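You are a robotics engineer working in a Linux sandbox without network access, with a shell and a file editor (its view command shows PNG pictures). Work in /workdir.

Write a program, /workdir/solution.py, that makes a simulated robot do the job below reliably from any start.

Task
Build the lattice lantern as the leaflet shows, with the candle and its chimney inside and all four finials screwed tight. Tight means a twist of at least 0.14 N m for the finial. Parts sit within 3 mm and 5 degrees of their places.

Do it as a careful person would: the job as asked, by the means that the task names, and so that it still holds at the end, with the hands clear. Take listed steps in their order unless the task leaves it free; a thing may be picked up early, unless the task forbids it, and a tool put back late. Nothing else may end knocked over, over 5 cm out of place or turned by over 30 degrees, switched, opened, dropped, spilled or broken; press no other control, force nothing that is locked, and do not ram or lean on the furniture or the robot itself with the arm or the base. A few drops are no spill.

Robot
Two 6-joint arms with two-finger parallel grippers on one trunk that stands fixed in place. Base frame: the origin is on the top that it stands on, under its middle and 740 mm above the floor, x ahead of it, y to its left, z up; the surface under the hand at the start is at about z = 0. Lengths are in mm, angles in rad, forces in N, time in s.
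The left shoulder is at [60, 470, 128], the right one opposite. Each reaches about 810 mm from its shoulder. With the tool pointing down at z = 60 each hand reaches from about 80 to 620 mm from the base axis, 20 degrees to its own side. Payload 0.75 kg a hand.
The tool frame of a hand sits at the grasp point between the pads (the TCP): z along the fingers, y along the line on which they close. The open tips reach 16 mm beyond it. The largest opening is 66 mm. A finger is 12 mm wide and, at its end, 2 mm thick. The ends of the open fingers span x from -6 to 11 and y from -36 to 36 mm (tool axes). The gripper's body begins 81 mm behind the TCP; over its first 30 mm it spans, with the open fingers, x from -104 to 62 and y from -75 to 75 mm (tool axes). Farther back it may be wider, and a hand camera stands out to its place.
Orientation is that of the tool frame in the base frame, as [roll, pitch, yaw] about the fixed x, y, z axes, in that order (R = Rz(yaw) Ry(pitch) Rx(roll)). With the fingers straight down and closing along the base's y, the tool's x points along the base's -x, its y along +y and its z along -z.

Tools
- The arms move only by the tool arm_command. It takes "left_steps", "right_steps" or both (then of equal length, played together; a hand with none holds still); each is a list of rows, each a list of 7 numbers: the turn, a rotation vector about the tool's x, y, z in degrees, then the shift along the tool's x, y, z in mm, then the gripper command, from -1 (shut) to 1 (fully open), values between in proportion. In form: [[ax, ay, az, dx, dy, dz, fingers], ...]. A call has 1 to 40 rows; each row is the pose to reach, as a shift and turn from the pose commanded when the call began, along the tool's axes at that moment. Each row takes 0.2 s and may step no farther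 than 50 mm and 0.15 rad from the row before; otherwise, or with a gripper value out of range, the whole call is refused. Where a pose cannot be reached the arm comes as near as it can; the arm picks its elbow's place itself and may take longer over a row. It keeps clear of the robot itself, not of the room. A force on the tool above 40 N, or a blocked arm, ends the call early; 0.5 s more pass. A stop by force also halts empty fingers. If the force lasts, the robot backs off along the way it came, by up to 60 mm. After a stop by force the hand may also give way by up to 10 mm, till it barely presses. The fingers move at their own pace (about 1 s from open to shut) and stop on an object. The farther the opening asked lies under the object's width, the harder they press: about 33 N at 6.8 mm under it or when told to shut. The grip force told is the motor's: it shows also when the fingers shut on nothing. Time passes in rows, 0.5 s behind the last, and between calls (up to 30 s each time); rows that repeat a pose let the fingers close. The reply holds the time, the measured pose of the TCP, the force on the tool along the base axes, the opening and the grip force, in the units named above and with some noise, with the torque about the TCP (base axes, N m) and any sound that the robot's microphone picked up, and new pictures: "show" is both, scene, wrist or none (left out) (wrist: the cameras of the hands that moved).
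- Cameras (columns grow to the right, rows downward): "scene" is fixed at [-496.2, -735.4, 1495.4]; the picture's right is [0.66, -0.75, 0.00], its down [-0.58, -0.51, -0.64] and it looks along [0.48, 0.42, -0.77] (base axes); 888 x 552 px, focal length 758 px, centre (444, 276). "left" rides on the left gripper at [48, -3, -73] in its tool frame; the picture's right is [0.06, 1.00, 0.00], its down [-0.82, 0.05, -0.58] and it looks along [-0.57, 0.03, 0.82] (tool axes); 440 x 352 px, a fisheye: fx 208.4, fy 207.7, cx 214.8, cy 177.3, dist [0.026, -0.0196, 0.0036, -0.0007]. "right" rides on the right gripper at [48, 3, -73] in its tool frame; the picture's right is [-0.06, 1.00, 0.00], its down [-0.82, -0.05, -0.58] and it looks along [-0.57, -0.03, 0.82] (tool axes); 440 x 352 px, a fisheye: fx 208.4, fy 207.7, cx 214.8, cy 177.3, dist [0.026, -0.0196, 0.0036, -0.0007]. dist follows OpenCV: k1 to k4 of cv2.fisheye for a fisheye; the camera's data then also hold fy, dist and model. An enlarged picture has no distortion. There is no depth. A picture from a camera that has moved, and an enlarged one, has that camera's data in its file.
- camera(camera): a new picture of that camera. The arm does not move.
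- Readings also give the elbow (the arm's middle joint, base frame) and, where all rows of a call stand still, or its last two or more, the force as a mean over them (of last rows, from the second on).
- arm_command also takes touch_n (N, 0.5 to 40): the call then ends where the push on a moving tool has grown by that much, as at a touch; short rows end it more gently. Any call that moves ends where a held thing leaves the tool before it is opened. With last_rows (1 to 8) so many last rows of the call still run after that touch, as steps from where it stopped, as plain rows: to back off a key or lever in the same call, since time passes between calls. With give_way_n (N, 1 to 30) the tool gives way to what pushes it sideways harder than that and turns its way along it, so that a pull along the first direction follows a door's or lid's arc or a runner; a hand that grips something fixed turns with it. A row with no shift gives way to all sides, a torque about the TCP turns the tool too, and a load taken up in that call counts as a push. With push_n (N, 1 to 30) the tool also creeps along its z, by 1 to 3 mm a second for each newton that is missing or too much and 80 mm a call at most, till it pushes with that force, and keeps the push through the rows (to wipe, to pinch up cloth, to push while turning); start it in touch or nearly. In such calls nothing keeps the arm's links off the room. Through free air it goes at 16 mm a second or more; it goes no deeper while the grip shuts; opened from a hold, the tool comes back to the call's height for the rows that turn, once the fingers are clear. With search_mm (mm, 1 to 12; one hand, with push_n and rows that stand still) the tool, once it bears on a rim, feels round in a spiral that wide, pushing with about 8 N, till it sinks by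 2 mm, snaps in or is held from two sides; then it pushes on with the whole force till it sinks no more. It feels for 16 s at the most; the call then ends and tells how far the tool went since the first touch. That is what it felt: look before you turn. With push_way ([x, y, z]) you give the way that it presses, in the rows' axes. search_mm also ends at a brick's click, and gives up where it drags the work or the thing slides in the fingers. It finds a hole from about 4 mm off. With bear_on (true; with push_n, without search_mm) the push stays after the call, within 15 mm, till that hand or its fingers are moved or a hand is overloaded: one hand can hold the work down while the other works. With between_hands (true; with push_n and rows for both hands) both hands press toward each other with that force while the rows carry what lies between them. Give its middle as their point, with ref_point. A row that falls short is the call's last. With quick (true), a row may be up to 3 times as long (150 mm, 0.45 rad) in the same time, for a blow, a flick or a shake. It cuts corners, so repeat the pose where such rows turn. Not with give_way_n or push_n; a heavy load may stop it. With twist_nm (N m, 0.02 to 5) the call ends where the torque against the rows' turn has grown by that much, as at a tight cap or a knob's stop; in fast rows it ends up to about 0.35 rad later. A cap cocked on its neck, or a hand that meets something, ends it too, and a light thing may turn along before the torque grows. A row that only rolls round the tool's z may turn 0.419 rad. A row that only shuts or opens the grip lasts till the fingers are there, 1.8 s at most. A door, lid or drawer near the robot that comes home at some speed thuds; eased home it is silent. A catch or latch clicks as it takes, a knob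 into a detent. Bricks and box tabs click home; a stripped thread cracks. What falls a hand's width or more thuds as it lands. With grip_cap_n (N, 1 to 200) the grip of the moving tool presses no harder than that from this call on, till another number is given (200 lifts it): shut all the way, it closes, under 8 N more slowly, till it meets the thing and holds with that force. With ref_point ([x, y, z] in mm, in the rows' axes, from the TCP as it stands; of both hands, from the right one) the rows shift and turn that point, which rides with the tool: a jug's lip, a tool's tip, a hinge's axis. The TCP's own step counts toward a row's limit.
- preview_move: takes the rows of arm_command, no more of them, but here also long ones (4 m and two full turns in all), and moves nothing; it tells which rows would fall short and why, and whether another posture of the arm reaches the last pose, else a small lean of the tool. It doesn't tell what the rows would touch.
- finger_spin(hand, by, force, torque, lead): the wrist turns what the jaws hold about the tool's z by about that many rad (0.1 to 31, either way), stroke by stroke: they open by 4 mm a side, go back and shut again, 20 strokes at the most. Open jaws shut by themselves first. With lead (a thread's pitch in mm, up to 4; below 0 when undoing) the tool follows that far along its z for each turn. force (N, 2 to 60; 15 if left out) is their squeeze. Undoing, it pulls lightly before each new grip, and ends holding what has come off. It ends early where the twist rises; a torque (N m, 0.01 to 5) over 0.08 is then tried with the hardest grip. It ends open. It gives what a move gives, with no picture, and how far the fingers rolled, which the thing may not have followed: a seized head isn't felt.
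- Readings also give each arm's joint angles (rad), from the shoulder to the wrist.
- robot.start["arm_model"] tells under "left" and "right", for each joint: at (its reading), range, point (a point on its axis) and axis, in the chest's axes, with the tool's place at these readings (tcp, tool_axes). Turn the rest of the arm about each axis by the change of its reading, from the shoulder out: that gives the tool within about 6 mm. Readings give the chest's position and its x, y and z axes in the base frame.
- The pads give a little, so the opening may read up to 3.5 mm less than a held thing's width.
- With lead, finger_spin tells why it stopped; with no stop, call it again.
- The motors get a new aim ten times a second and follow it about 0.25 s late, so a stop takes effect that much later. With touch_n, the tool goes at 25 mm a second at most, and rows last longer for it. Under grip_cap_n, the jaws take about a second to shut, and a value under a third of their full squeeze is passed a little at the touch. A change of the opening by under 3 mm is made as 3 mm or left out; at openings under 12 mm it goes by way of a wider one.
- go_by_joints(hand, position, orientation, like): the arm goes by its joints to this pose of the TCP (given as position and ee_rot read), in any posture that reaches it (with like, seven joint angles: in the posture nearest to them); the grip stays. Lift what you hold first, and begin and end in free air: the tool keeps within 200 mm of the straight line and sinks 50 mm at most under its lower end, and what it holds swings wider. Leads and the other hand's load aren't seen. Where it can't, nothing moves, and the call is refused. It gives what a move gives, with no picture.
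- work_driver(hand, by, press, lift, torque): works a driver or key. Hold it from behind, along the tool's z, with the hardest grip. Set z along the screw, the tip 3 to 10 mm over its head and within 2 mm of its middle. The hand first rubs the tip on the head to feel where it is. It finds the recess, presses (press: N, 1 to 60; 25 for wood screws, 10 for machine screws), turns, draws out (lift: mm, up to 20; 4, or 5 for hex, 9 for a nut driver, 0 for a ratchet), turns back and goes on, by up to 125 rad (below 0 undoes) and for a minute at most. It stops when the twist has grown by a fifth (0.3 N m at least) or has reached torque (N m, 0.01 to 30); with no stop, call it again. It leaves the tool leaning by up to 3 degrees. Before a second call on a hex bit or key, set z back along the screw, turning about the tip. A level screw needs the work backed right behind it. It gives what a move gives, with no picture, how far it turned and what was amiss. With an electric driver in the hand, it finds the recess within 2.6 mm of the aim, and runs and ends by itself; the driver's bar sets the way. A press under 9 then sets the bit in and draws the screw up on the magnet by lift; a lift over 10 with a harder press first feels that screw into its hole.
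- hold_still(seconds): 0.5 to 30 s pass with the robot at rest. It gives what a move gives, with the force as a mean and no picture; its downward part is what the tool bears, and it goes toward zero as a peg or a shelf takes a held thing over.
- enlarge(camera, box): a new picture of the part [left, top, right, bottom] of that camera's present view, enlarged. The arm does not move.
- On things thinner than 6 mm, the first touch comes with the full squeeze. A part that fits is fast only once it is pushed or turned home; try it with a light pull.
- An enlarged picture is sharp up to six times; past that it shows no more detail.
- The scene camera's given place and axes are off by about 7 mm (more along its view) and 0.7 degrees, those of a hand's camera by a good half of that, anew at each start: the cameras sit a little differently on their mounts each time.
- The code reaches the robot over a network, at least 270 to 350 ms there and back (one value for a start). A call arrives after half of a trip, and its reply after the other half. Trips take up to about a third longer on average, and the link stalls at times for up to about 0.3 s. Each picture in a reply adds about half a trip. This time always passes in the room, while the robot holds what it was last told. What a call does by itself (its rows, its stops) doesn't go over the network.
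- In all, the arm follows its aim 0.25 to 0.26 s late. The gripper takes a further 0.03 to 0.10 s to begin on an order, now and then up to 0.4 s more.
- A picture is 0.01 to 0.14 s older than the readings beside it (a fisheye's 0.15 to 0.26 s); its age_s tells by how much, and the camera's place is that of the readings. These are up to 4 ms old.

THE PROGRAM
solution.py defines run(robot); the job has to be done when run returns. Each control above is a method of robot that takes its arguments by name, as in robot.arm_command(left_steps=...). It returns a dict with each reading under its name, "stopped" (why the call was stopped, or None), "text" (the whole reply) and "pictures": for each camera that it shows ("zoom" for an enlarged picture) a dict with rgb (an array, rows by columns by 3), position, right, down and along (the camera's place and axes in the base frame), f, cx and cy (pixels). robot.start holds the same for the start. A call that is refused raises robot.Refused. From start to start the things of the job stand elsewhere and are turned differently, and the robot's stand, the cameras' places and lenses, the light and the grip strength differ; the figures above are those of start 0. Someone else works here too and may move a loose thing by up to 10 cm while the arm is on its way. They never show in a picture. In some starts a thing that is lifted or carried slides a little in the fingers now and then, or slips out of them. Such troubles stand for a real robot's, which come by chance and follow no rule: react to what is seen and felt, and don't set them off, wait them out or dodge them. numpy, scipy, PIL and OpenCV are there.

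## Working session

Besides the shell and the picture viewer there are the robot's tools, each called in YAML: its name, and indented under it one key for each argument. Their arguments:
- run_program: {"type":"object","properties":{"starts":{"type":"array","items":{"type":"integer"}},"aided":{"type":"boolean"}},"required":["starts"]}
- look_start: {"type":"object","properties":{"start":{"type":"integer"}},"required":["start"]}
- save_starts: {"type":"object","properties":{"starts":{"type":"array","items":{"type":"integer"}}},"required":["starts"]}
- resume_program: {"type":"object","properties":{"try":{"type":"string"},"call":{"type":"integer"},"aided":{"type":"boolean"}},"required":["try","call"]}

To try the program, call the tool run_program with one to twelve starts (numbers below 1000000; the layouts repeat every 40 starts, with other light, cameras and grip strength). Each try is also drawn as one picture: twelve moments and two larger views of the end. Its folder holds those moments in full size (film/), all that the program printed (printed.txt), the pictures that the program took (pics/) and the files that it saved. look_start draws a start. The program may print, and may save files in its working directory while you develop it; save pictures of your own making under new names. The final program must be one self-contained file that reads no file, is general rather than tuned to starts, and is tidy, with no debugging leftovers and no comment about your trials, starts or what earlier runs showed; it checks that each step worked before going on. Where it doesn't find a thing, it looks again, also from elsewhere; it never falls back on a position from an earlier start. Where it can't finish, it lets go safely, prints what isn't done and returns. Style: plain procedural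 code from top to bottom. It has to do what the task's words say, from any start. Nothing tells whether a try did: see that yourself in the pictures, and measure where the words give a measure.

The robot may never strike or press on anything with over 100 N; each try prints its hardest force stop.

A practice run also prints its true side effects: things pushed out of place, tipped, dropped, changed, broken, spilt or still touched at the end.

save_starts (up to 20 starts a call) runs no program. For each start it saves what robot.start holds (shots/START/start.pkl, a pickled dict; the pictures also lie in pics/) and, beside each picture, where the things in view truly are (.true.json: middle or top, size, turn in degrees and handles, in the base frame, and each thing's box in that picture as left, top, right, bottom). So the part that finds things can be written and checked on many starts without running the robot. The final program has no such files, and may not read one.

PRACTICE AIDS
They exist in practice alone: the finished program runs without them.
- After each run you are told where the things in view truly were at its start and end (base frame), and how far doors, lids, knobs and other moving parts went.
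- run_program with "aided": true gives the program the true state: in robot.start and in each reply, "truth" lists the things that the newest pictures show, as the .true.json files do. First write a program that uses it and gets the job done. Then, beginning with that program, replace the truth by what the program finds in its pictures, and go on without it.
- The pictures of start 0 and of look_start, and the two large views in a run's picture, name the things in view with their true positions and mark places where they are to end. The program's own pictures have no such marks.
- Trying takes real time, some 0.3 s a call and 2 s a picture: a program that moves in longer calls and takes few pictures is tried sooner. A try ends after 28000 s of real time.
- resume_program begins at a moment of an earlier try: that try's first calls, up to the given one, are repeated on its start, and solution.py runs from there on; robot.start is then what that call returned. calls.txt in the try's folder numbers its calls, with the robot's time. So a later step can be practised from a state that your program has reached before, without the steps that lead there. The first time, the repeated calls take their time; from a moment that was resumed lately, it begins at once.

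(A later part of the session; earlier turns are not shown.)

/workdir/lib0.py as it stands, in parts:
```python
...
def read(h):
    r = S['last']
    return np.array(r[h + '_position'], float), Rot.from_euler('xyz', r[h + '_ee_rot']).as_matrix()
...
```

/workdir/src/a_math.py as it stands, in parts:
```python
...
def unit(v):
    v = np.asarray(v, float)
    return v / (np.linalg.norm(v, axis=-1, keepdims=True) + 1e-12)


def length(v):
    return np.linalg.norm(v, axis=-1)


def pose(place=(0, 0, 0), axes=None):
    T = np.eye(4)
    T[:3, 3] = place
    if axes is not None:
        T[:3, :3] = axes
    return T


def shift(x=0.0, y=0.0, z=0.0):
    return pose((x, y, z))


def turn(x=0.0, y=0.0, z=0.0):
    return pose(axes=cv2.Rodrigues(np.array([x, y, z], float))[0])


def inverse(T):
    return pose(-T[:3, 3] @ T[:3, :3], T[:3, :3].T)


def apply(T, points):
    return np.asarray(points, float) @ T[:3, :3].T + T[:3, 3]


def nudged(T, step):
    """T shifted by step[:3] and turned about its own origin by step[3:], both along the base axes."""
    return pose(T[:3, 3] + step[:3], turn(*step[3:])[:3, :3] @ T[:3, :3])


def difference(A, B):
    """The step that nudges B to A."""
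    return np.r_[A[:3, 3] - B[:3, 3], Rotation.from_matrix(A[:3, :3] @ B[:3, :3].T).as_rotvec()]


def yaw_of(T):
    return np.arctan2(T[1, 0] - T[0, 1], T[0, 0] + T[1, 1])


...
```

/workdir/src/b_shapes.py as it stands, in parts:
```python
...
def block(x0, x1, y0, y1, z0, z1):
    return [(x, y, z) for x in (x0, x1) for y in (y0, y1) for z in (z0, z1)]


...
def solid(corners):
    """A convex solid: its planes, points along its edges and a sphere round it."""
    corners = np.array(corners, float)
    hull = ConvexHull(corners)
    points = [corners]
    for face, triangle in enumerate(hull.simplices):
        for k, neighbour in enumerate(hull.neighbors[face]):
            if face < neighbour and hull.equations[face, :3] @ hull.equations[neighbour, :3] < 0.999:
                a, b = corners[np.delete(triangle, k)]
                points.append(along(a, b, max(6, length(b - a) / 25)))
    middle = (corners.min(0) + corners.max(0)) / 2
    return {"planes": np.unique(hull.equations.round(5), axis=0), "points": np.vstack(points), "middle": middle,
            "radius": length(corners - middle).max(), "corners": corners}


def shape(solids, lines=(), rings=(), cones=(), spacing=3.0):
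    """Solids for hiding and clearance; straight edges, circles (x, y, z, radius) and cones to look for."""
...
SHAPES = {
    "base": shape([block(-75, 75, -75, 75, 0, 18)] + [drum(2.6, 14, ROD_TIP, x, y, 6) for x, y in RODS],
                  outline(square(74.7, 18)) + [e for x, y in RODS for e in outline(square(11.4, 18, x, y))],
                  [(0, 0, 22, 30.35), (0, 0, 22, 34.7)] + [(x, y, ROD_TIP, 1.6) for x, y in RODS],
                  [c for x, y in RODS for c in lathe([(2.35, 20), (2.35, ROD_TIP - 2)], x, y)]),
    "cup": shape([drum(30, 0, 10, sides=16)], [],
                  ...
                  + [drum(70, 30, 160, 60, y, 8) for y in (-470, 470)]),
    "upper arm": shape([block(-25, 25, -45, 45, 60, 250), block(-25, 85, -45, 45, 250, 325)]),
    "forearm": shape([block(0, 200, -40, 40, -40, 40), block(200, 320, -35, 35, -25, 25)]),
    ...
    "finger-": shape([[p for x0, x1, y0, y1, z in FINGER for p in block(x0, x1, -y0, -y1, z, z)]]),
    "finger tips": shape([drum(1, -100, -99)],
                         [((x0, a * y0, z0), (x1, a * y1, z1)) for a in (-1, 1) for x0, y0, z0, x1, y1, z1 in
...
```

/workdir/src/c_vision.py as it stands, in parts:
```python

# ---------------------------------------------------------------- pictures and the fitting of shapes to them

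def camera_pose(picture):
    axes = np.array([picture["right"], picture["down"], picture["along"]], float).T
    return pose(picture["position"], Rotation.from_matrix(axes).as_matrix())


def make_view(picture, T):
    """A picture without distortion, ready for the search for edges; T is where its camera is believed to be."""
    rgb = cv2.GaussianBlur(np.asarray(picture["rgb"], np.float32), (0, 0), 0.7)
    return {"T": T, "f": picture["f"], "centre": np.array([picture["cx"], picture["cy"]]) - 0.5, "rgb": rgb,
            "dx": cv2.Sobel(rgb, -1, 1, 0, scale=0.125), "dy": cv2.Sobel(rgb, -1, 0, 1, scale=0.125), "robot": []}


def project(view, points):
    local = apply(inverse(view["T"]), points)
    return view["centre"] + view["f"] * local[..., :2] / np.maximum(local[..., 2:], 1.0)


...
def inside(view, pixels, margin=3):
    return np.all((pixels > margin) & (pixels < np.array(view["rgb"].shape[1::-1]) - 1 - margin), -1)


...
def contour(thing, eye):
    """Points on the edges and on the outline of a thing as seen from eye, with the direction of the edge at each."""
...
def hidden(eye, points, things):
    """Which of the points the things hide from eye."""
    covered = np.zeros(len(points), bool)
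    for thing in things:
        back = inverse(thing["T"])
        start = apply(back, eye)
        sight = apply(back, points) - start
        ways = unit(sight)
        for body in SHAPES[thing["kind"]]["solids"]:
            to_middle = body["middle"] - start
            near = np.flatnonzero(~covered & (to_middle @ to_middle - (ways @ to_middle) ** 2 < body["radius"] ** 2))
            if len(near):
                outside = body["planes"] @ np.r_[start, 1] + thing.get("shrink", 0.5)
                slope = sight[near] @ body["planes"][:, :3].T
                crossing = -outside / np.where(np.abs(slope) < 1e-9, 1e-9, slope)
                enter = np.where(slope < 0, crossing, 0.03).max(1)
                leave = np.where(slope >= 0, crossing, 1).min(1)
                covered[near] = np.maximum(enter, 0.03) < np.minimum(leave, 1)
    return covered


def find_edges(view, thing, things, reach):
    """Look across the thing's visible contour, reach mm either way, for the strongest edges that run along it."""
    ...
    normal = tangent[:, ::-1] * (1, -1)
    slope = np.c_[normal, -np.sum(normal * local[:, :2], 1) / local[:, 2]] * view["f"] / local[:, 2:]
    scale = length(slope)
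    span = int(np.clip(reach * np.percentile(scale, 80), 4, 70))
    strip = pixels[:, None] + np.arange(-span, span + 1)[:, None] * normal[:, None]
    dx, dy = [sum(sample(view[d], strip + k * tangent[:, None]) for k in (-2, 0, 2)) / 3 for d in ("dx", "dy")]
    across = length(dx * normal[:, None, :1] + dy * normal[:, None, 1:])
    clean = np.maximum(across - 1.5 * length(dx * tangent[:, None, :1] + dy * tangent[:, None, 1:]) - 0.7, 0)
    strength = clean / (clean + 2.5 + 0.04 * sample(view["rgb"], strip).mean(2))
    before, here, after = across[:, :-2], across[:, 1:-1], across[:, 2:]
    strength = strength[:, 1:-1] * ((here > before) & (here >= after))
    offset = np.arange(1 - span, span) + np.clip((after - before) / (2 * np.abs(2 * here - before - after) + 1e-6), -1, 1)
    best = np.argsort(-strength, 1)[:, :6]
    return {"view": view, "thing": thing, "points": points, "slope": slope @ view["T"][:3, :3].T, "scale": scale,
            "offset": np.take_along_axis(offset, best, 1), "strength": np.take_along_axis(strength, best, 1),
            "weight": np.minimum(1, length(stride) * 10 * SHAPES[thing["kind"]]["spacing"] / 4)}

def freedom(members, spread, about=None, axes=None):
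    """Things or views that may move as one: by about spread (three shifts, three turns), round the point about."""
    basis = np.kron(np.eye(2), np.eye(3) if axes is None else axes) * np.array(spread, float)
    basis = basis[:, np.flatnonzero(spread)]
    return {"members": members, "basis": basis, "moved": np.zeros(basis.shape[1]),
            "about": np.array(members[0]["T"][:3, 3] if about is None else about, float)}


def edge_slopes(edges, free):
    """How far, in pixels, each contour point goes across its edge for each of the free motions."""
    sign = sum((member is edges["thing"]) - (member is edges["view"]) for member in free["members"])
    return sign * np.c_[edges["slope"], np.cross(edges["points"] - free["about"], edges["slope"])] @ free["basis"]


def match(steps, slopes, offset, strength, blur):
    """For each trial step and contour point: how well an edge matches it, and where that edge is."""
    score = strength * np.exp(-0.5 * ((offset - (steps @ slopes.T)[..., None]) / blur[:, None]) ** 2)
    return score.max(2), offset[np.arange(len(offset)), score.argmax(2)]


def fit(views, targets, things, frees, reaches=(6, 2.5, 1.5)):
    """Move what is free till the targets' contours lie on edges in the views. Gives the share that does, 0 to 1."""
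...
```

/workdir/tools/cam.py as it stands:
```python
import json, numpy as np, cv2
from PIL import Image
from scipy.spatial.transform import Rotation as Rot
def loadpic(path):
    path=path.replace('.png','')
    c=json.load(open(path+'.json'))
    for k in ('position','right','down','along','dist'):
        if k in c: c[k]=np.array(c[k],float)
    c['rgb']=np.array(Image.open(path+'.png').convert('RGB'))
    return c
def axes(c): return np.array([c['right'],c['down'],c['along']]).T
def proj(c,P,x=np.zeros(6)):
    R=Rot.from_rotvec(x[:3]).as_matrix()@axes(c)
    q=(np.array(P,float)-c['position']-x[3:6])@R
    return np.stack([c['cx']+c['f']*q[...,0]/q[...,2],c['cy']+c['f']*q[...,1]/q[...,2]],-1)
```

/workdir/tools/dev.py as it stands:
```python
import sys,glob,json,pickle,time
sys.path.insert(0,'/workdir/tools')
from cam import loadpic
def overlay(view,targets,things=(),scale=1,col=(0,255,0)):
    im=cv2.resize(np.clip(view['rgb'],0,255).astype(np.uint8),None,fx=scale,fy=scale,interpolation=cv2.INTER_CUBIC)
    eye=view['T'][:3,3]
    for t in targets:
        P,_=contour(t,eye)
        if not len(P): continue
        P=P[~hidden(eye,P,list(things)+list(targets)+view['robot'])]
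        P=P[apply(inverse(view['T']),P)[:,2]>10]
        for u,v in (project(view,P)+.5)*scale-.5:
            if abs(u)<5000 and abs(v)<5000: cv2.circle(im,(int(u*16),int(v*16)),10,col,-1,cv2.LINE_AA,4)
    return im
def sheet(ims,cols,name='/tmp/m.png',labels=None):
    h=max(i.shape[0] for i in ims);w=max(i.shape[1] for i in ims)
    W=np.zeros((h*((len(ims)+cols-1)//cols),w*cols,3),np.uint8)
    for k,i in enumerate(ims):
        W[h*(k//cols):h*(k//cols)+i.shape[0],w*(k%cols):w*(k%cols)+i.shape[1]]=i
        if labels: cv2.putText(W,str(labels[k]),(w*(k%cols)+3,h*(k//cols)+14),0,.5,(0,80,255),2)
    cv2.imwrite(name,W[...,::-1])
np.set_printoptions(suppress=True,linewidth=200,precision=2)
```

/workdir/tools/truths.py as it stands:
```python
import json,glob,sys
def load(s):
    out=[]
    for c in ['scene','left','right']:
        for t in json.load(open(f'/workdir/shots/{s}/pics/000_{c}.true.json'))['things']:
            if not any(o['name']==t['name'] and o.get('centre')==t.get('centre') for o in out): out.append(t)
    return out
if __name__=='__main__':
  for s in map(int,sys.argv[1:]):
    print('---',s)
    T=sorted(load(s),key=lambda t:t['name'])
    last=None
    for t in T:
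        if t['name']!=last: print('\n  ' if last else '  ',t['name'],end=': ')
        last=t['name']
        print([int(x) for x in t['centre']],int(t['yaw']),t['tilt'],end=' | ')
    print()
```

View /tmp/m.png

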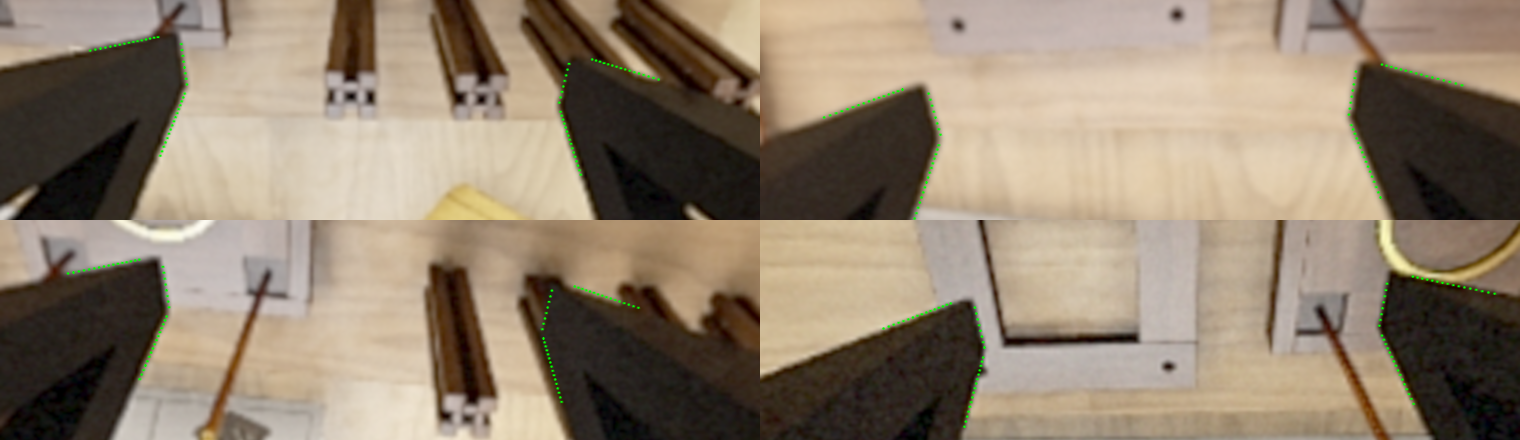

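```bash
cd /workdir; cat > src/d_arm.py <<'EOF'
# ---------------------------------------------------------------- what the program knows, and the arms' geometry

CELL = {}
ARMS = {}
THINGS = []
SHOULDERS = {hand: shift(60, 470 * SIDE[hand], 128) for hand in HANDS}
LIMITS = np.array([[-2.6, -1.5, 0.6, -2.8, 0.25, -2.95], [2.6, 1.1, 2.85, 2.8, 2.15, 2.95]])
LEVERS = np.array([550, 550, 450, 250, 250, 120])


class Setback(Exception):
    """A step did not work out as planned."""


def links(joints):
    """The poses of the upper arm, the forearm and the tool, as seen from the shoulder."""
    upper = turn(z=joints[0]) @ turn(y=joints[1])
    fore = upper @ shift(59.55, 0, 300) @ turn(y=joints[2] - np.pi / 2) @ turn(x=joints[3])
    return upper, fore, fore @ shift(300) @ turn(y=joints[4] + np.pi / 2) @ turn(z=joints[5]) @ shift(z=199.8)


def joints_for(T):
    """The joint angles that bring the tool to T, as seen from the shoulder."""
    x, y, z = T[:3, 3] - 199.8 * T[:3, 2]
    bend = np.arccos(np.clip((x * x + y * y + z * z - 305.85 ** 2 - 300 ** 2) / (2 * 305.85 * 300), -1, 1))
    rise = np.arctan2(np.hypot(x, y), z) - np.arctan2(300 * np.sin(bend), 305.85 + 300 * np.cos(bend))
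    wrist = turn(y=np.pi / 2 - rise - bend) @ turn(z=-np.arctan2(y, x)) @ T
    return np.array([np.arctan2(y, x), rise - 0.19595, bend + 0.19595, np.arctan2(wrist[1, 2], -wrist[2, 2]),
                     np.arccos(np.clip(wrist[0, 2], -1, 1)), np.arctan2(wrist[0, 1], -wrist[0, 0])])


def tool_pose(hand, joints=None):
    arm = ARMS[hand]
    return arm["stand"] @ links((arm["joints"] if joints is None else joints) + arm["zero"])[2]


def reach(hand, T, slack=0.0):
    """The joint readings at which the tool truly is at T, or None where it cannot get there."""
    joints = joints_for(inverse(ARMS[hand]["stand"]) @ T) - ARMS[hand]["zero"]
    slack = slack * np.array([1, 1, 3, 2, 0.5, 1.3])
    return joints if np.all((joints > LIMITS[0] - slack) & (joints < LIMITS[1] + slack)) else None


def hand_parts(T, width):
    return [{"kind": "hand", "T": T}, {"kind": "finger+", "T": T @ shift(y=width / 2)},
            {"kind": "finger-", "T": T @ shift(y=-width / 2)}]


def arm_parts(hand, joints=None, width=None):
    arm = ARMS[hand]
    upper, fore, tool = [arm["stand"] @ T for T in links((arm["joints"] if joints is None else joints) + arm["zero"])]
    return [{"kind": "upper arm", "T": upper}, {"kind": "forearm", "T": fore}] + hand_parts(tool, width or arm["width"])


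def moving_parts(hand, joints=None):
    """The forearm, the hand and what it holds."""
    arm, parts = ARMS[hand], arm_parts(hand, joints)[1:]
    return parts + ([{"kind": arm["held"]["kind"], "T": parts[1]["T"] @ arm["grasp"]}] if arm["held"] else [])


def all_but(*left_out):
    return [thing for thing in THINGS if not any(thing is other for other in left_out)]


# ---------------------------------------------------------------- clearance and routes

def bodies(things):
    """The solids of the things where they stand, gathered for gap()."""
    found = [(body, thing["T"], inverse(thing["T"])) for thing in things for body in SHAPES[thing["kind"]]["solids"]]
    planes = [body["planes"] @ back for body, _, back in found]
    return {"planes": planes, "all planes": np.vstack(planes), "firsts": np.cumsum([0] + [len(p) for p in planes[:-1]]),
            "points": [body["points"] @ T.T for body, T, _ in found],
            "middles": np.array([T @ body["middle"] for body, T, _ in found]),
            "radii": np.array([body["radius"] for body, _, _ in found])}


def gap(things, obstacles, enough=30.0):
    """The clearance between things and obstacles, up to enough; below zero where they overlap."""
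    for thing in things:
        for body in SHAPES[thing["kind"]]["solids"]:
            middle = thing["T"] @ body["middle"]
            apart = np.maximum(np.maximum.reduceat(obstacles["all planes"] @ middle, obstacles["firsts"]),
                               length(obstacles["middles"] - middle) - obstacles["radii"])
            near = np.flatnonzero(apart - body["radius"] < enough)
            if len(near):
                points, planes = thing["T"] @ body["points"].T, body["planes"] @ inverse(thing["T"])
            for k in near:
                enough = min(enough, (obstacles["planes"][k] @ points).max(0).min(),
                             (planes @ obstacles["points"][k].T).max(0).min())
    return enough


def between(start, goal, stride):
    return np.linspace(start, goal, 2 + int(length((goal - start) * LEVERS) / stride))[1:]


def route(hand, goal):
    """Postures that lead the arm, and what it holds, round everything else to the posture goal."""
    ends = [ARMS[hand]["joints"], goal]
    obstacles = bodies(all_but(ARMS[hand]["held"]) + arm_parts(OTHER[hand]))
    room = [gap(moving_parts(hand, end), obstacles) - 3 for end in ends]

    def clear(a, b):
        for joints in between(a, b, 20)[::-1]:
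            needed = min([20] + [r + 0.12 * length((joints - end) * LEVERS) for r, end in zip(room, ends)])
            if gap(moving_parts(hand, joints), obstacles, needed) < needed:
                return False
        return True

    random = np.random.default_rng(CELL["calls"])
    trees = [[[end]] for end in ends]
    for attempt in range(900):
        spread = min(1.0, 0.1 + attempt / 100) * random.uniform(0.2, 1)
        via = ends[0] + np.clip(random.uniform(-0.4, 1.4), 0, 1) * (goal - ends[0])
        via = np.clip(via + spread * random.normal([0, -0.5, -0.1, 0, 0, 0], [0.3, 0.3, 0.3, 0.4, 0.4, 0.6]), *LIMITS)
        via, joined = via if attempt else goal, []
        for tree in trees:
            branch = min(tree, key=lambda path: length((path[-1] - via) * LEVERS))
            if clear(branch[-1], via):
                tree.append(branch + [via])
                joined.append(tree[-1])
        if len(joined) == 2:
            rest, path = joined[0][1:] + joined[1][-2::-1], [ends[0]]
            while rest:
                k = next(k for k in reversed(range(len(rest))) if k == 0 or clear(path[-1], rest[k]))
                path, rest = path + [rest[k]], rest[k + 1:]
            return path[1:]
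    raise Setback(f"no free way for the {hand} arm")


# ---------------------------------------------------------------- moving the arms

LEADS = np.array([[-0.002, -0.034, -0.015, -0.002, -0.008, -0.002], [0.002, -0.004, 0.0, 0.002, -0.002, 0.002]])


def take_readings(reply):
    CELL["calls"] += 1
    for hand, arm in ARMS.items():
        arm["read"] = pose(reply[f"{hand}_position"], Rotation.from_euler("xyz", reply[f"{hand}_ee_rot"]).as_matrix())
        arm.update(joints=joints_for(inverse(SHOULDERS[hand]) @ arm["read"]), width=reply[f"{hand}_width"])
        if arm["held"]:
            arm["held"]["T"] = tool_pose(hand) @ arm["grasp"]
    return reply


def fix_command(hand):
    """Give the arm an absolute pose, since rows count from the commanded pose and that is not reported."""
    arm = ARMS[hand]
    arm["command"] = shift(z=6) @ arm["read"]
    try:
        take_readings(CELL["robot"].go_by_joints(
            hand=hand, position=arm["command"][:3, 3].tolist(),
            orientation=Rotation.from_matrix(arm["command"][:3, :3]).as_euler("xyz").tolist()))
        arm["adrift"] = False
    except CELL["robot"].Refused:
        arm["command"] = arm["read"]


def lead_of(hand):
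    """How far the joints' commands lie ahead of their readings."""
    return joints_for(inverse(SHOULDERS[hand]) @ ARMS[hand]["command"]) - ARMS[hand]["joints"]


def commands_for(hand, path):
    """The poses to command for a path of postures: each leads by as much as the joints' friction holds back."""
    lead, last, poses = lead_of(hand), ARMS[hand]["joints"], []
    for joints in path:
        step, last = joints - last, joints
        missing = np.where(step > 0, LEADS[1], LEADS[0]) - lead
        most = np.abs(step) * np.where(missing * step > 0, [0.3, 2, 1, 0.3, 0.3, 0.3], 0.1)
        lead = lead + np.clip(missing, -most, most)
        poses.append(SHOULDERS[hand] @ links(joints + lead)[2])
    return poses


def send(poses, **options):
    """Command each hand's poses row by row; a stop on the way is a setback unless the options asked for one."""
    for first in range(0, len(next(iter(poses.values()))), 40):
        rows = {}
        for hand, mine in poses.items():
            steps = [difference(inverse(ARMS[hand]["command"]) @ T, np.eye(4)) for T in mine[first:first + 40]]
            fingers = ARMS[hand]["opening"] / 33 - 1
            rows[f"{hand}_steps"] = [np.r_[np.degrees(step[3:]), step[:3], fingers].tolist() for step in steps]
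        reply = take_readings(CELL["robot"].arm_command(**rows, **options))
        short = any("out of reach" in key for key in reply)
        for hand, mine in poses.items():
            ARMS[hand]["command"] = mine[first:first + 40][-1]
            if reply["stopped"] or short:
                ARMS[hand].update(command=ARMS[hand]["read"], adrift=True)
        if reply["stopped"] or short:
            raise Setback(reply["stopped"] or "the arm fell short")


def follow(hand, path, stride=45):
    rows = [joints for a, b in zip([ARMS[hand]["joints"]] + path, path) for joints in
            np.linspace(a, b, 2 + int(max(length((b - a) * LEVERS) / stride, np.abs(b - a).max() / 0.12)))[1:]]
    poses = [ARMS[hand]["command"]]
    for T in commands_for(hand, rows):
        step = difference(T, poses[-1])
        count = 1 + int(max(length(step[:3]) / 49, length(step[3:]) / 0.148))
        poses += [nudged(poses[-1], step * k / count) for k in range(1, count + 1)]
    send({hand: poses[1:]})


def travel(hand, goal):
    """Go to a posture by a free way, and slow down at the end."""
    if ARMS[hand]["adrift"]:
        fix_command(hand)
    path = [ARMS[hand]["joints"]] + route(hand, goal)
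    follow(hand, path[1:-1] + list(between(path[-2], goal, 10)[-3:]) + [goal])


def move_straight(hand, T, stride=15):
    start = tool_pose(hand)
    step = difference(T, start)
    count = 1 + int(length(step[:3]) / stride + length(step[3:]) / 0.1)
    path = [reach(hand, nudged(start, step * k / count), 0.1) for k in range(1, count + 1)]
    if any(joints is None for joints in path):
        raise Setback(f"the {hand} hand cannot go straight there")
    follow(hand, path, 70)


def set_fingers(hand, opening, force=200):
    ARMS[hand]["opening"] = float(np.clip(opening, 0, 66))
    send({hand: [ARMS[hand]["command"]] * 3}, grip_cap_n=force)


def servo(hand, T, point, gain=0.7):
    """One small step of the tool towards T that cares most for where point (tool frame) lies sideways."""
    joints, offset = ARMS[hand]["joints"], pose(point)
    here = tool_pose(hand) @ offset
    care = np.array([1, 1, 0.5, 50, 50, 50])
    slopes = np.array([difference(tool_pose(hand, joints + 1e-3 * e) @ offset, here) * 1e3 * care for e in np.eye(6)]).T
    error = difference(T @ offset, here) * care
    step = np.linalg.solve(slopes.T @ slopes + 25 * np.eye(6), slopes.T @ error)
    if -0.012 < step[1] < 0:  # the shoulder does not rise by so little: the other joints make up for it
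        step = np.linalg.solve(slopes.T @ slopes + np.diag([25, 1e9, 25, 25, 25, 25]), slopes.T @ error)
    follow(hand, [joints + gain * step])


EOF
python3 - <<'EOF'
s=open('/workdir/src/b_shapes.py').read()
s=s.replace('''    return {"planes": np.unique(hull.equations.round(5), axis=0), "points": np.vstack(points), "middle": middle,
            "radius": length(corners - middle).max(), "corners": corners}''','''    return {"planes": np.unique(hull.equations.round(5), axis=0), "points": np.insert(np.vstack(points), 3, 1, 1),
            "middle": np.r_[middle, 1], "radius": length(corners - middle).max(), "corners": corners}''')
open('/workdir/src/b_shapes.py','w').write(s)
s=open('/workdir/src/c_vision.py').read()
s=s.replace('to_middle = body["middle"] - start','to_middle = body["middle"][:3] - start')
s=s.replace('''    for thing in things:
        back = inverse(thing["T"])
''','''    for thing in [thing for thing in things if thing["kind"] != "chimney"]:
        back = inverse(thing["T"])
''').replace('"""Which of the points the things hide from eye."""','"""Which of the points the things hide from eye. The glass chimney hides nothing."""')
open('/workdir/src/c_vision.py','w').write(s)
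EOF
cat > src/e_look.py <<'EOF'
# ---------------------------------------------------------------- taking pictures

def camera_place(camera, joints=None):
    return CELL["scene"] if camera == "scene" else tool_pose(camera, joints) @ ARMS[camera]["mount"]


def lens_pixels(camera, T, points):
    """Where the points lie in a camera's whole picture, and which of them are in it."""
    lens, local = CELL["lenses"][camera], apply(inverse(T), points)
    angle = np.arctan2(length(local[:, :2]), local[:, 2])
    if camera == "scene":
        radius = np.tan(angle)
    else:
        radius = angle * np.polyval([*lens["dist"][::-1], 1], angle ** 2)
    pixels = (lens["cx"], lens["cy"]) + lens["f"] * radius[:, None] * unit(local[:, :2])
    return pixels, (angle < 0.95) & np.all((pixels > 0) & (pixels < lens["rgb"].shape[1::-1]), 1)


def robot_parts():
    return [dict(part, shrink=-1.0) for hand in HANDS for part in arm_parts(hand)]


def snap(camera, points):
    """An enlarged picture round the points, as a list with one view, or with none where the camera misses them."""
    T, size = camera_place(camera), np.array(CELL["lenses"][camera]["rgb"].shape[1::-1])
    pixels, within = lens_pixels(camera, T, points)
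    if not within.any():
        return []
    low, high = np.clip(pixels.min(0), 0, size), np.clip(pixels.max(0), 0, size)
    half = np.maximum((high - low) / 2, size[1] / 12)
    middle = np.clip((low + high) / 2, half, size - half)
    reply = CELL["robot"].enlarge(camera=camera, box=np.r_[middle - half, middle + half].round(1).tolist())
    CELL["calls"] += 1
    return [dict(make_view(reply["pictures"]["zoom"], T), robot=robot_parts(), camera=camera)]


def ball(centre, radius):
    return np.asarray(centre) + radius * unit(np.mgrid[-1:2, -1:2, -1:2].reshape(3, -1).T)


def middle_of(thing):
    corners = SHAPES[thing["kind"]]["corners"]
    return apply(thing["T"], (corners.min(0) + corners.max(0)) / 2)


def around(thing, margin):
    """Points that enclose a thing with a margin."""
    corners = apply(thing["T"], SHAPES[thing["kind"]]["corners"])
    return np.vstack([corners + margin * unit(corners - middle_of(thing)), middle_of(thing)])


def viewpoints(hand, target, distances, elevations, count=400):
    """Random postures from which the hand's camera sees target past its fingertips."""
    random = np.random.default_rng(CELL["calls"])
    for _ in range(count):
        T = (pose(target) @ turn(z=random.uniform(-np.pi, np.pi)) @ turn(y=np.pi / 2 + random.uniform(*elevations))
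             @ turn(z=random.uniform(-np.pi, np.pi)) @ shift(z=-random.uniform(*distances)) @ turn(y=0.15)
             @ pose(-ARMS[hand]["mount"][:3, 3]))
        joints = reach(hand, T, -0.05)
        if joints is not None and abs(joints[3]) < 1.7:
            yield joints


# ---------------------------------------------------------------- calibration of arms and cameras on the lantern's base

ERRORS = np.r_[[7] * 3, [0.01] * 3, 0, 0.01, 0.01, 0.035, 0.035, 0.035, [4] * 3, [0.006] * 3]


def sighting(view, thing):
    """The camera's pose from a fitted thing, with a weight that tells how sure each part of that pose is."""
    edges = find_edges(view, thing, [thing], 1.5)
    slopes = edge_slopes(edges, freedom([view], [1] * 6, axes=thing["T"][:3, :3]))
    score = match(np.zeros((1, 6)), slopes, edges["offset"], edges["strength"], np.hypot(0.7, 0.25 * edges["scale"]))[0]
    doubt = np.linalg.inv(slopes.T * score * edges["weight"] @ slopes + 1e-3 * np.eye(6))
    doubt = 2 * doubt + np.diag([0.2] * 3 + [0.0007] * 3) ** 2
    return {"T": inverse(thing["T"]) @ view["T"], "weight": np.linalg.cholesky(np.linalg.inv(doubt)).T,
            "hand": view["camera"], "joints": ARMS[view["camera"]]["joints"], "of": thing["kind"]}


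def adjust(sightings):
    """Find the base's place and each arm's stand, joint zeros and camera mount that explain the sightings."""
    base = CELL["base"]
    guess = base["T"]

    def misfit(x):
        base["T"] = nudged(guess, np.array([40 * x[0], 40 * x[1], 0, 0, 0, 0.1 * x[2]]))
        for (hand, arm), errors in zip(ARMS.items(), x[3:].reshape(2, -1) * ERRORS):
            arm.update(stand=nudged(SHOULDERS[hand], errors[:6]), zero=errors[6:12],
                       mount=nudged(arm["given mount"], errors[12:]))
        expected = [inverse(base["T"]) @ camera_place(s["hand"], s["joints"]) if s["of"] == "base"
                    else ARMS[s["hand"]]["mount"] for s in sightings]
        return np.concatenate([x] + [s["weight"] @ difference(s["T"], T) for s, T in zip(sightings, expected)])

    result = least_squares(misfit, np.zeros(3 + 2 * len(ERRORS)), loss="soft_l1", f_scale=3, x_scale=100, max_nfev=8)
    return length(misfit(result.x)[len(result.x):].reshape(-1, 6))


def calibrate():
    """Look at the base and at the fingertips from several postures, since the readings are millimetres off."""
    base, sightings = CELL["base"], []
    for hand in HANDS:
        obstacles = bodies(THINGS + arm_parts(OTHER[hand]))
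        choices = [joints for joints in viewpoints(hand, middle_of(base), (280, 380), (0.8, 1.5), 1500)
                   if gap(moving_parts(hand, joints), obstacles) >= 30]
        chosen = [min(choices, key=lambda joints: length(joints[3:] - (0, 1.3, 0)))]
        for _ in range(6):
            chosen.append(max(choices, key=lambda joints: length((chosen - joints) * (2, 1, 1, 1, 1.5, 0.8)).min()))
        for joints in sorted(chosen, key=lambda joints: joints[5]):
            travel(hand, joints)
            rough = sum(s["hand"] == hand and s["of"] == "base" for s in sightings) < 2
            for view in snap(hand, around(base, 40 if rough else 12)):
                if rough:
                    fit([view], [base], [], [freedom([view], [12, 12, 8, 0.035, 0.035, 0.035])], (45, 12, 4))
                if fit([view], [base], [], [freedom([view], [4, 4, 4, 0.025, 0.025, 0.025], middle_of(base))],
                       (12, 4, 2, 1.5)) > 0.35:
                    sightings.append(sighting(view, base))
            tips = {"kind": "finger tips", "T": tool_pose(hand)}
            for view in snap(hand, apply(tips["T"], block(-10, 20, -48, 48, 0, 20))) if rough else []:
                if fit([dict(view, robot=[])][0:0] + [view.update(robot=[]) or view], [tips], [],
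                       [freedom([view], [4, 4, 4, 0.005, 0.005, 0.005])], (12, 3, 1.5)) > 0.45:
                    sightings.append(sighting(view, tips))
            if sightings:
                misfits = adjust(sightings)
        if sum(s["hand"] == hand and misfit < 8 for s, misfit in zip(sightings, misfits)) < 5:
            raise Setback(f"the {hand} camera did not make out the base")
        park(hand)
    for view in snap("scene", around(base, 45)):
        fit([view], [base], [], [freedom([view], [15, 15, 15, 0.012, 0.012, 0.012], middle_of(base))], (45, 10, 3))
        fit([view], [base], [], [freedom([view], [8, 8, 8, 0.01, 0.01, 0.01], middle_of(base))], (20, 6, 2, 1.5))
        CELL["scene"] = view["T"]


def park(hand):
    travel(hand, np.array([-0.1 * SIDE[hand], -0.6, 1.65, 0, 1.5, np.clip(ARMS[hand]["joints"][5], -1.6, 1.6)]))


EOF
```

```text
(no output)
```

```bash
cd /workdir; python3 - <<'EOF'
s=open('/workdir/src/e_look.py').read()
s=s.replace('''                if fit([dict(view, robot=[])][0:0] + [view.update(robot=[]) or view], [tips], [],
                       [freedom([view], [4, 4, 4, 0.005, 0.005, 0.005])], (12, 3, 1.5)) > 0.45:''','''                view["robot"] = []
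                if fit([view], [tips], [], [freedom([view], [4, 4, 4, 0.005, 0.005, 0.005])], (12, 3, 1.5)) > 0.45:''')
open('/workdir/src/e_look.py','w').write(s)
EOF
cat > src/f_search.py <<'EOF'
# ---------------------------------------------------------------- finding things

WORK_AREA = np.array([[50.0, -550.0], [570.0, 420.0]])
RESTS = {  # the ways a thing can rest: its lean in degrees, the turn after which it looks the same, steps in that turn
    "base": [(0, 90, 24)], "frame": [(0, 90, 24)], "hood": [(0, 90, 15)], "cup": [(0, 360, 1)],
    "candle": [(0, 360, 1), (90, 180, 18)], "chimney": [(0, 360, 1), (90, 180, 24)],
    "post": [(0, 90, 6), (90, 180, 36)], "panel": [(0, 180, 30), (90, 180, 36)],
    "finial": [(0, 360, 1), (102, 360, 20), (140, 360, 12)]}


def ground(points):
    """The height of the table, or of the board where that lies under the points."""
    if "board" not in CELL:
        return np.full(len(points), 12.0)
    local = (points[:, :2] - CELL["board"]["T"][:2, 3]) @ CELL["board"]["T"][:2, :2]
    return 12.0 * np.all(np.abs(local) < SHAPES["board"]["corners"].max(0)[:2], 1)


def edge_maps(view, known):
    """For eight directions, how much each pixel speaks for an edge; zero on known things and in a wide border."""
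    maps, brightness = [], view["rgb"].mean(2)
    size = 1 + 2 * max(1, round(1.6 * view["f"] / view["range"]))
    for angle in np.arange(8) * np.pi / 8:
        cos, sin = float(np.cos(angle)), float(np.sin(angle))
        clean = length(view["dx"] * sin - view["dy"] * cos) - 1.5 * length(view["dx"] * cos + view["dy"] * sin) - 0.7
        strength = np.maximum(clean, 0) / (np.maximum(clean, 0) + 2.5 + 0.04 * brightness)
        maps.append(cv2.blur(cv2.dilate(strength, np.ones((size, size))), (3, 3)))
    maps = np.array(maps)
    maps -= 0.15 + 0.6 * cv2.blur(maps.mean(0), (3 * size, 3 * size))
    free = np.ones(brightness.shape, np.uint8)
    for thing in known + view["robot"]:
        for body in SHAPES[thing["kind"]]["solids"]:
            points = apply(thing["T"], body["points"][:, :3])
            points = points[apply(inverse(view["T"]), points)[:, 2] > 20]
            if len(points) > 2 and points[:, 2].max() > 14:
                hull = cv2.convexHull(project(view, points).round().astype(np.int32))
                cv2.polylines(cv2.fillConvexPoly(free, hull, 0), [hull], True, 0, size + 2)
    return np.pad((100 * maps * free).astype(np.int8), ((0, 0), (300, 300), (300, 300)))


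def evidence(view, maps, thing, places):
    """How much the view speaks for the thing, as it is turned, with its middle at each of the nearby places."""
    eye, total = view["T"][:3, 3], np.zeros(len(places))
    pixels = project(view, places)
    within = inside(view, pixels, -30)
    if within.any():
        points, ways = contour(thing, eye)
        few = np.arange(0, len(points), 1 + len(points) // 130)
        few = few[~hidden(eye, points[few], [thing])]
        offsets = project(view, points[few])
        strides = project(view, points[few] + ways[few]) - offsets
        bins = np.round(np.arctan2(strides[:, 1], strides[:, 0]) * 8 / np.pi).astype(int) % 8
        offsets = np.clip(offsets - project(view, middle_of(thing)), -265, 265).round().astype(int)
        row = np.array([1, maps.shape[2]])
        index = ((pixels[within].round().astype(int) + 300) @ row)[:, None] + (offsets @ row + bins * maps[0].size)
        total[within] = maps.take(index).sum(1) / (100 * len(few) + 1)
    return total


def search(kind, views, area, known, count):
    """The likeliest poses of a thing of that kind that rests in the area."""
    maps, found = [edge_maps(view, known) for view in views], []
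    patch = np.insert(np.mgrid[-48:50:4, -48:50:4].reshape(2, -1).T, 2, 0, 1).astype(float)
    xs, ys = [(low + high) / 2 + 100 * (np.arange(n) - (n - 1) / 2) for low, high in area.T
              for n in [np.ceil((high - low) / 100)]]
    for lean, period, steps in RESTS[kind]:
        for yaw in np.radians((np.arange(steps) - steps // 2) * period / steps):
            thing = {"kind": kind, "T": turn(z=yaw) @ turn(x=np.radians(lean))}
            centred = pose(-middle_of(thing)) @ thing["T"]
            height = -apply(centred, SHAPES[kind]["corners"])[:, 2].min()
            for places in [patch + (x, y, height) for x in xs for y in ys]:
                places[:, 2] += ground(places)
                thing["T"] = pose(places.mean(0)) @ centred
                scores = sum(evidence(view, edges, thing, places) for view, edges in zip(views, maps))
                for _ in range(3):
                    best = scores.argmax()
                    found.append((scores[best], places[best], centred))
                    scores[length(places - places[best]) < 18] = -9
    chosen = []
    for score, place, centred in sorted(found, key=lambda entry: -entry[0]):
        if len(chosen) < count and all(length(place - other["middle"]) > 18 for other in chosen):
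            chosen.append({"kind": kind, "T": pose(place) @ centred, "middle": place, "score": score})
    return chosen


def find_base():
    for camera in ("scene",):
        for view in snap(camera, block(*WORK_AREA[:, 0], -250, 250, 0, 170)):
            guesses = search("base", [view], np.array([[150, -200], [550, 200]]), [], 3)
            for base in guesses:
                fit([view], [base], [], [freedom([base], [3, 3, 3, 0.012, 0.012, 0.04])], (8, 3, 2))
            base = max(guesses, key=lambda guess: guess.get("support", 0))
            if base.get("support", 0) > 0.3:
                CELL["base"] = {"kind": "base", "T": shift(*base["T"][:2, 3], 12) @ turn(z=yaw_of(base["T"]))}
                return
    raise Setback("the lantern's base is not to be seen")


def survey_views():
    """Pictures of the whole work area, from the fixed camera and from both hands."""
    (x0, y0), (x1, y1) = WORK_AREA
    ys = np.linspace(y0, y1, 5)
    strips = [[block(a, b, c - 15, d + 15, 0, 60) for a, b in ((x0, (x0 + x1) / 2 + 15), ((x0 + x1) / 2 - 15, x1))]
              for c, d in zip(ys, ys[1:])]
    views = [view for strip in strips for tile in strip for view in snap("scene", tile)]
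    for hand, mine in (("left", strips[:1:-1]), ("right", strips[:2])):
        for strip in mine:
            target = np.mean(strip, (0, 1))
            choices = list(viewpoints(hand, target, (380, 420), (1.0, 1.5), 1500))
            travel(hand, min(choices, key=lambda joints: abs(joints[5]) + abs(joints[3]) + 3 * tool_pose(hand, joints)[2, 2]))
            views += [view for tile in strip for view in snap(hand, tile)]
        park(hand)
    return views


def begin(robot):
    CELL.update(robot=robot, calls=-1, lenses=robot.start["pictures"], scene=camera_pose(robot.start["pictures"]["scene"]))
    for hand in HANDS:
        ARMS[hand] = {"stand": SHOULDERS[hand], "zero": np.zeros(6), "held": None, "opening": 66.0, "adrift": True}
    take_readings(robot.start)
    for hand, arm in ARMS.items():
        arm["mount"] = arm["given mount"] = inverse(arm["read"]) @ camera_pose(robot.start["pictures"][hand])
    THINGS[:] = [{"kind": "room", "T": np.eye(4)}, {"kind": "unknown", "T": np.eye(4)}]
    for hand in sorted(HANDS, key=lambda hand: -ARMS[hand]["read"][2, 3]):
        park(hand)


EOF
python3 - <<'EOF'
s=open('/workdir/src/b_shapes.py').read()
s=s.replace('''    "upper arm":''','''    "unknown": shape([block(100, 570, -550, 420, 0, 185)]),
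    "upper arm":''')
open('/workdir/src/b_shapes.py','w').write(s)
s=open('/workdir/src/e_look.py').read()
s=s.replace('''robot=robot_parts(), camera=camera)]''','''robot=robot_parts(), camera=camera,
                 range=length(np.mean(points, 0) - T[:3, 3]))]''')
open('/workdir/src/e_look.py','w').write(s)
EOF
cat > tools/hooks.py <<'EOF'
# ---- development hooks (never in the final program)
import pickle, time, traceback, os
np.set_printoptions(suppress=True, linewidth=220, precision=2)
def log(*a):
    with open('dev.txt', 'a') as f: print(CELL.get('calls'), *a, file=f)
def dump(name, obj):
    with open(name, 'ab') as f: pickle.dump(obj, f)
def state(): return ({k: v for k, v in CELL.items() if k != 'robot'} | {'lenses': {c: dict(l, rgb=np.broadcast_to(np.uint8(0), l['rgb'].shape[:2] + (0,))) for c, l in CELL['lenses'].items()}}, ARMS, THINGS)
def checkpoint(tag):
    log('CHECKPOINT', tag, 'cpu', round(time.process_time())); dump('states.pkl', (CELL['calls'], tag, state()))
def restore(robot, blob):
    c, a, t = pickle.loads(blob); CELL.update(c, robot=robot); ARMS.update(a); THINGS[:] = t
def slim(v): return {k: x for k, x in v.items() if k not in ('rgb', 'dx', 'dy', 'own', 'maps')}
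_snap = snap
def snap(camera, points):
    vs = _snap(camera, points)
    for v in vs: v['call'] = CELL['calls']; dump('views.pkl', slim(v))
    return vs
_fit = fit
QUIET = []
def fit(views, targets, things, frees, reaches=(6, 2.5, 1.5)):
    before = [t['T'] for t in targets]; vb = [v['T'] for v in views]
    s = _fit(views, targets, things, frees, reaches)
    if not QUIET:
        log(' fit', ' '.join('%s %.2f' % (t['kind'], t.get('support', 0)) for t in targets), '|', ' '.join('%s%s %.2f/%d' % (v.get('camera', '?')[0], v.get('call'), v.get('support', 0), v.get('seen', 0)) for v in views[:4]), '|',
            *[np.round(f['basis'] @ f['moved'] * [1, 1, 1, 57.3, 57.3, 57.3], 1) for f in frees[:2]])
        dump('fits.pkl', dict(call=CELL['calls'], views=[slim(v) for v in views], targets=[slim(t) for t in targets], things=[slim(t) for t in things], before=before, vb=vb))
    return s
_take = take_readings
def take_readings(reply):
    r = _take(reply); CELL['reply'] = {k: v for k, v in reply.items() if k not in ('pictures', 'arm_model')}
    dump('reads.pkl', dict(CELL['reply'], call=CELL['calls']))
    if reply['stopped']: log('STOPPED', reply['stopped'])
    return r
_adjust = adjust
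def adjust(s):
    m = _adjust(s); CELL['misfits'] = m; return m
EOF
cat > tools/build.sh <<'EOF'
#!/bin/bash
# tools/build.sh main.py  -> dev solution.py
cd /workdir; cat src/[a-y]_*.py tools/hooks.py "$@" > solution.py; python3 -m py_compile solution.py
EOF
chmod +x tools/build.sh
cat > tools/env.py <<'EOF'
import os,glob
os.environ['OMP_NUM_THREADS']='1'
exec(compile(''.join(open(f).read() for f in sorted(glob.glob('/workdir/src/[a-y]_*.py'))),'/workdir/solution.py','exec'))
exec(open('/workdir/tools/dev.py').read())
def loads(f):
    out=[]
    with open(f,'rb') as h:
        while True:
            try: out.append(pickle.load(h))
            except EOFError: return out
def rundir(run): return sorted(glob.glob(f'/workdir/runs/{run}'))[-1]
def reload_view(run,v):
    c=loadpic(f"{rundir(run)}/pics/{v['call']:03d}_zoom.png"); return {**make_view(c,v['T']),**v}
def set_state(run,call=10**9):
    n,tag,(c,a,t)=[s for s in loads(rundir(run)+'/states.pkl') if s[0]<=call][-1]
    CELL.clear(); CELL.update(c); ARMS.update(a); THINGS[:]=t; return n,tag
class Fake:
    """ideal arms, no pictures"""
    Refused=ValueError
    def __init__(s,start): s.start=start; s.r=dict(start); s.T={h:pose(start[h+'_position'],Rotation.from_euler('xyz',start[h+'_ee_rot']).as_matrix()) for h in HANDS}; s.rows=0; s.n=0
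    def out(s):
        for h in HANDS: s.r[h+'_position']=s.T[h][:3,3]; s.r[h+'_ee_rot']=Rotation.from_matrix(s.T[h][:3,:3]).as_euler('xyz')
        s.n+=1; return s.r
    def go_by_joints(s,hand,position,orientation): s.T[hand]=pose(position,Rotation.from_euler('xyz',orientation).as_matrix()); return s.out()
    def arm_command(s,**k):
        for h in HANDS:
            if h+'_steps' in k:
                P=[np.eye(4)]+[nudged(np.eye(4),np.r_[r[3:6],np.radians(r[:3])]) for r in k[h+'_steps']]
                for a,b in zip(P,P[1:]): d=difference(a,b); assert length(d[:3])<=50 and length(d[3:])<=.15,d
                s.T[h]=s.T[h]@P[-1]; s.rows+=len(P)-1; s.r[h+'_width']=33*(1+k[h+'_steps'][-1][6])
        return s.out()
EOF
cat > /tmp/t.py <<'EOF'
exec(open('/workdir/tools/env.py').read())
import truths
for s in range(0,40,2):
    st=pickle.load(open(f'/workdir/shots/{s}/start.pkl','rb')); R=Fake(st); t=time.time(); CELL.clear()
    _park=park; park=lambda h:0; begin(R); rp=robot_parts(); park=_park
    begin(R); t1=time.time()
    v=dict(make_view(st['pictures']['scene'],CELL['scene']),robot=rp,range=length(CELL['scene'][:3,3]-(300,0,0)))
    g=search('base',[v],np.array([[150,-200],[550,200]]),[],3)
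    p=min([x['centre'] for x in truths.load(s) if x['name']=='grooved post'],key=lambda c:c[1])
    print(s,R.rows,round(t1-t,1),round(time.time()-t1,1),[(int(length(x['T'][:2,3]-p[:2]+(55,150))),round(float(x['score']),2)) for x in g])
EOF
python3 /tmp/t.py
```

```text
0 39 0.0 0.5 [(21, 0.37), (24, 0.22), (120, 0.19)]
2 37 0.0 0.5 [(19, 0.26), (175, 0.14), (97, 0.14)]
4 40 0.0 0.4 [(14, 0.22), (206, 0.17), (211, 0.17)]
6 38 0.0 0.4 [(16, 0.22), (166, 0.16), (114, 0.16)]
8 38 0.0 0.4 [(8, 0.23), (149, 0.15), (180, 0.14)]
10 41 0.0 0.4 [(176, 0.13), (226, 0.1), (120, 0.1)]
12 34 0.0 0.4 [(195, 0.16), (129, 0.15), (154, 0.14)]
14 37 0.0 0.4 [(173, 0.16), (219, 0.15), (209, 0.15)]
16 39 0.0 0.4 [(19, 0.33), (120, 0.17), (24, 0.17)]
18 39 0.0 0.4 [(5, 0.24), (25, 0.15), (112, 0.14)]
20 35 0.0 0.4 [(12, 0.37), (32, 0.2), (116, 0.19)]
22 41 0.0 0.4 [(17, 0.35), (160, 0.18), (5, 0.17)]
24 42 0.0 0.4 [(9, 0.29), (172, 0.17), (199, 0.17)]
26 37 0.0 0.4 [(10, 0.17), (197, 0.16), (163, 0.16)]
28 36 0.0 0.4 [(21, 0.18), (104, 0.16), (219, 0.15)]
30 38 0.0 0.4 [(132, 0.15), (173, 0.15), (169, 0.15)]
32 36 0.0 0.5 [(8, 0.35), (213, 0.13), (96, 0.12)]
34 36 0.0 0.4 [(12, 0.23), (219, 0.19), (145, 0.16)]
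36 34 0.0 0.4 [(23, 0.36), (132, 0.18), (44, 0.17)]
38 38 0.0 0.4 [(12, 0.41), (116, 0.19), (173, 0.17)]
```

```bash
cd /workdir; cat > /tmp/main.py <<'EOF'
def run(robot):
    try:
        begin(robot); find_base(); log(CELL['base']['T'][:3,3]); calibrate(); log(CELL['misfits']); log(CELL['base']['T'][:3,3], yaw_of(CELL['base']['T']))
        checkpoint('calibrated')
        CELL['survey']=[slim(v) for v in survey_views()]
        checkpoint('survey')
        print(np.round(CELL['misfits']).astype(int))
    except Exception: print(traceback.format_exc()[-400:])
EOF
tools/build.sh /tmp/main.py
```

```text
(no output)
```

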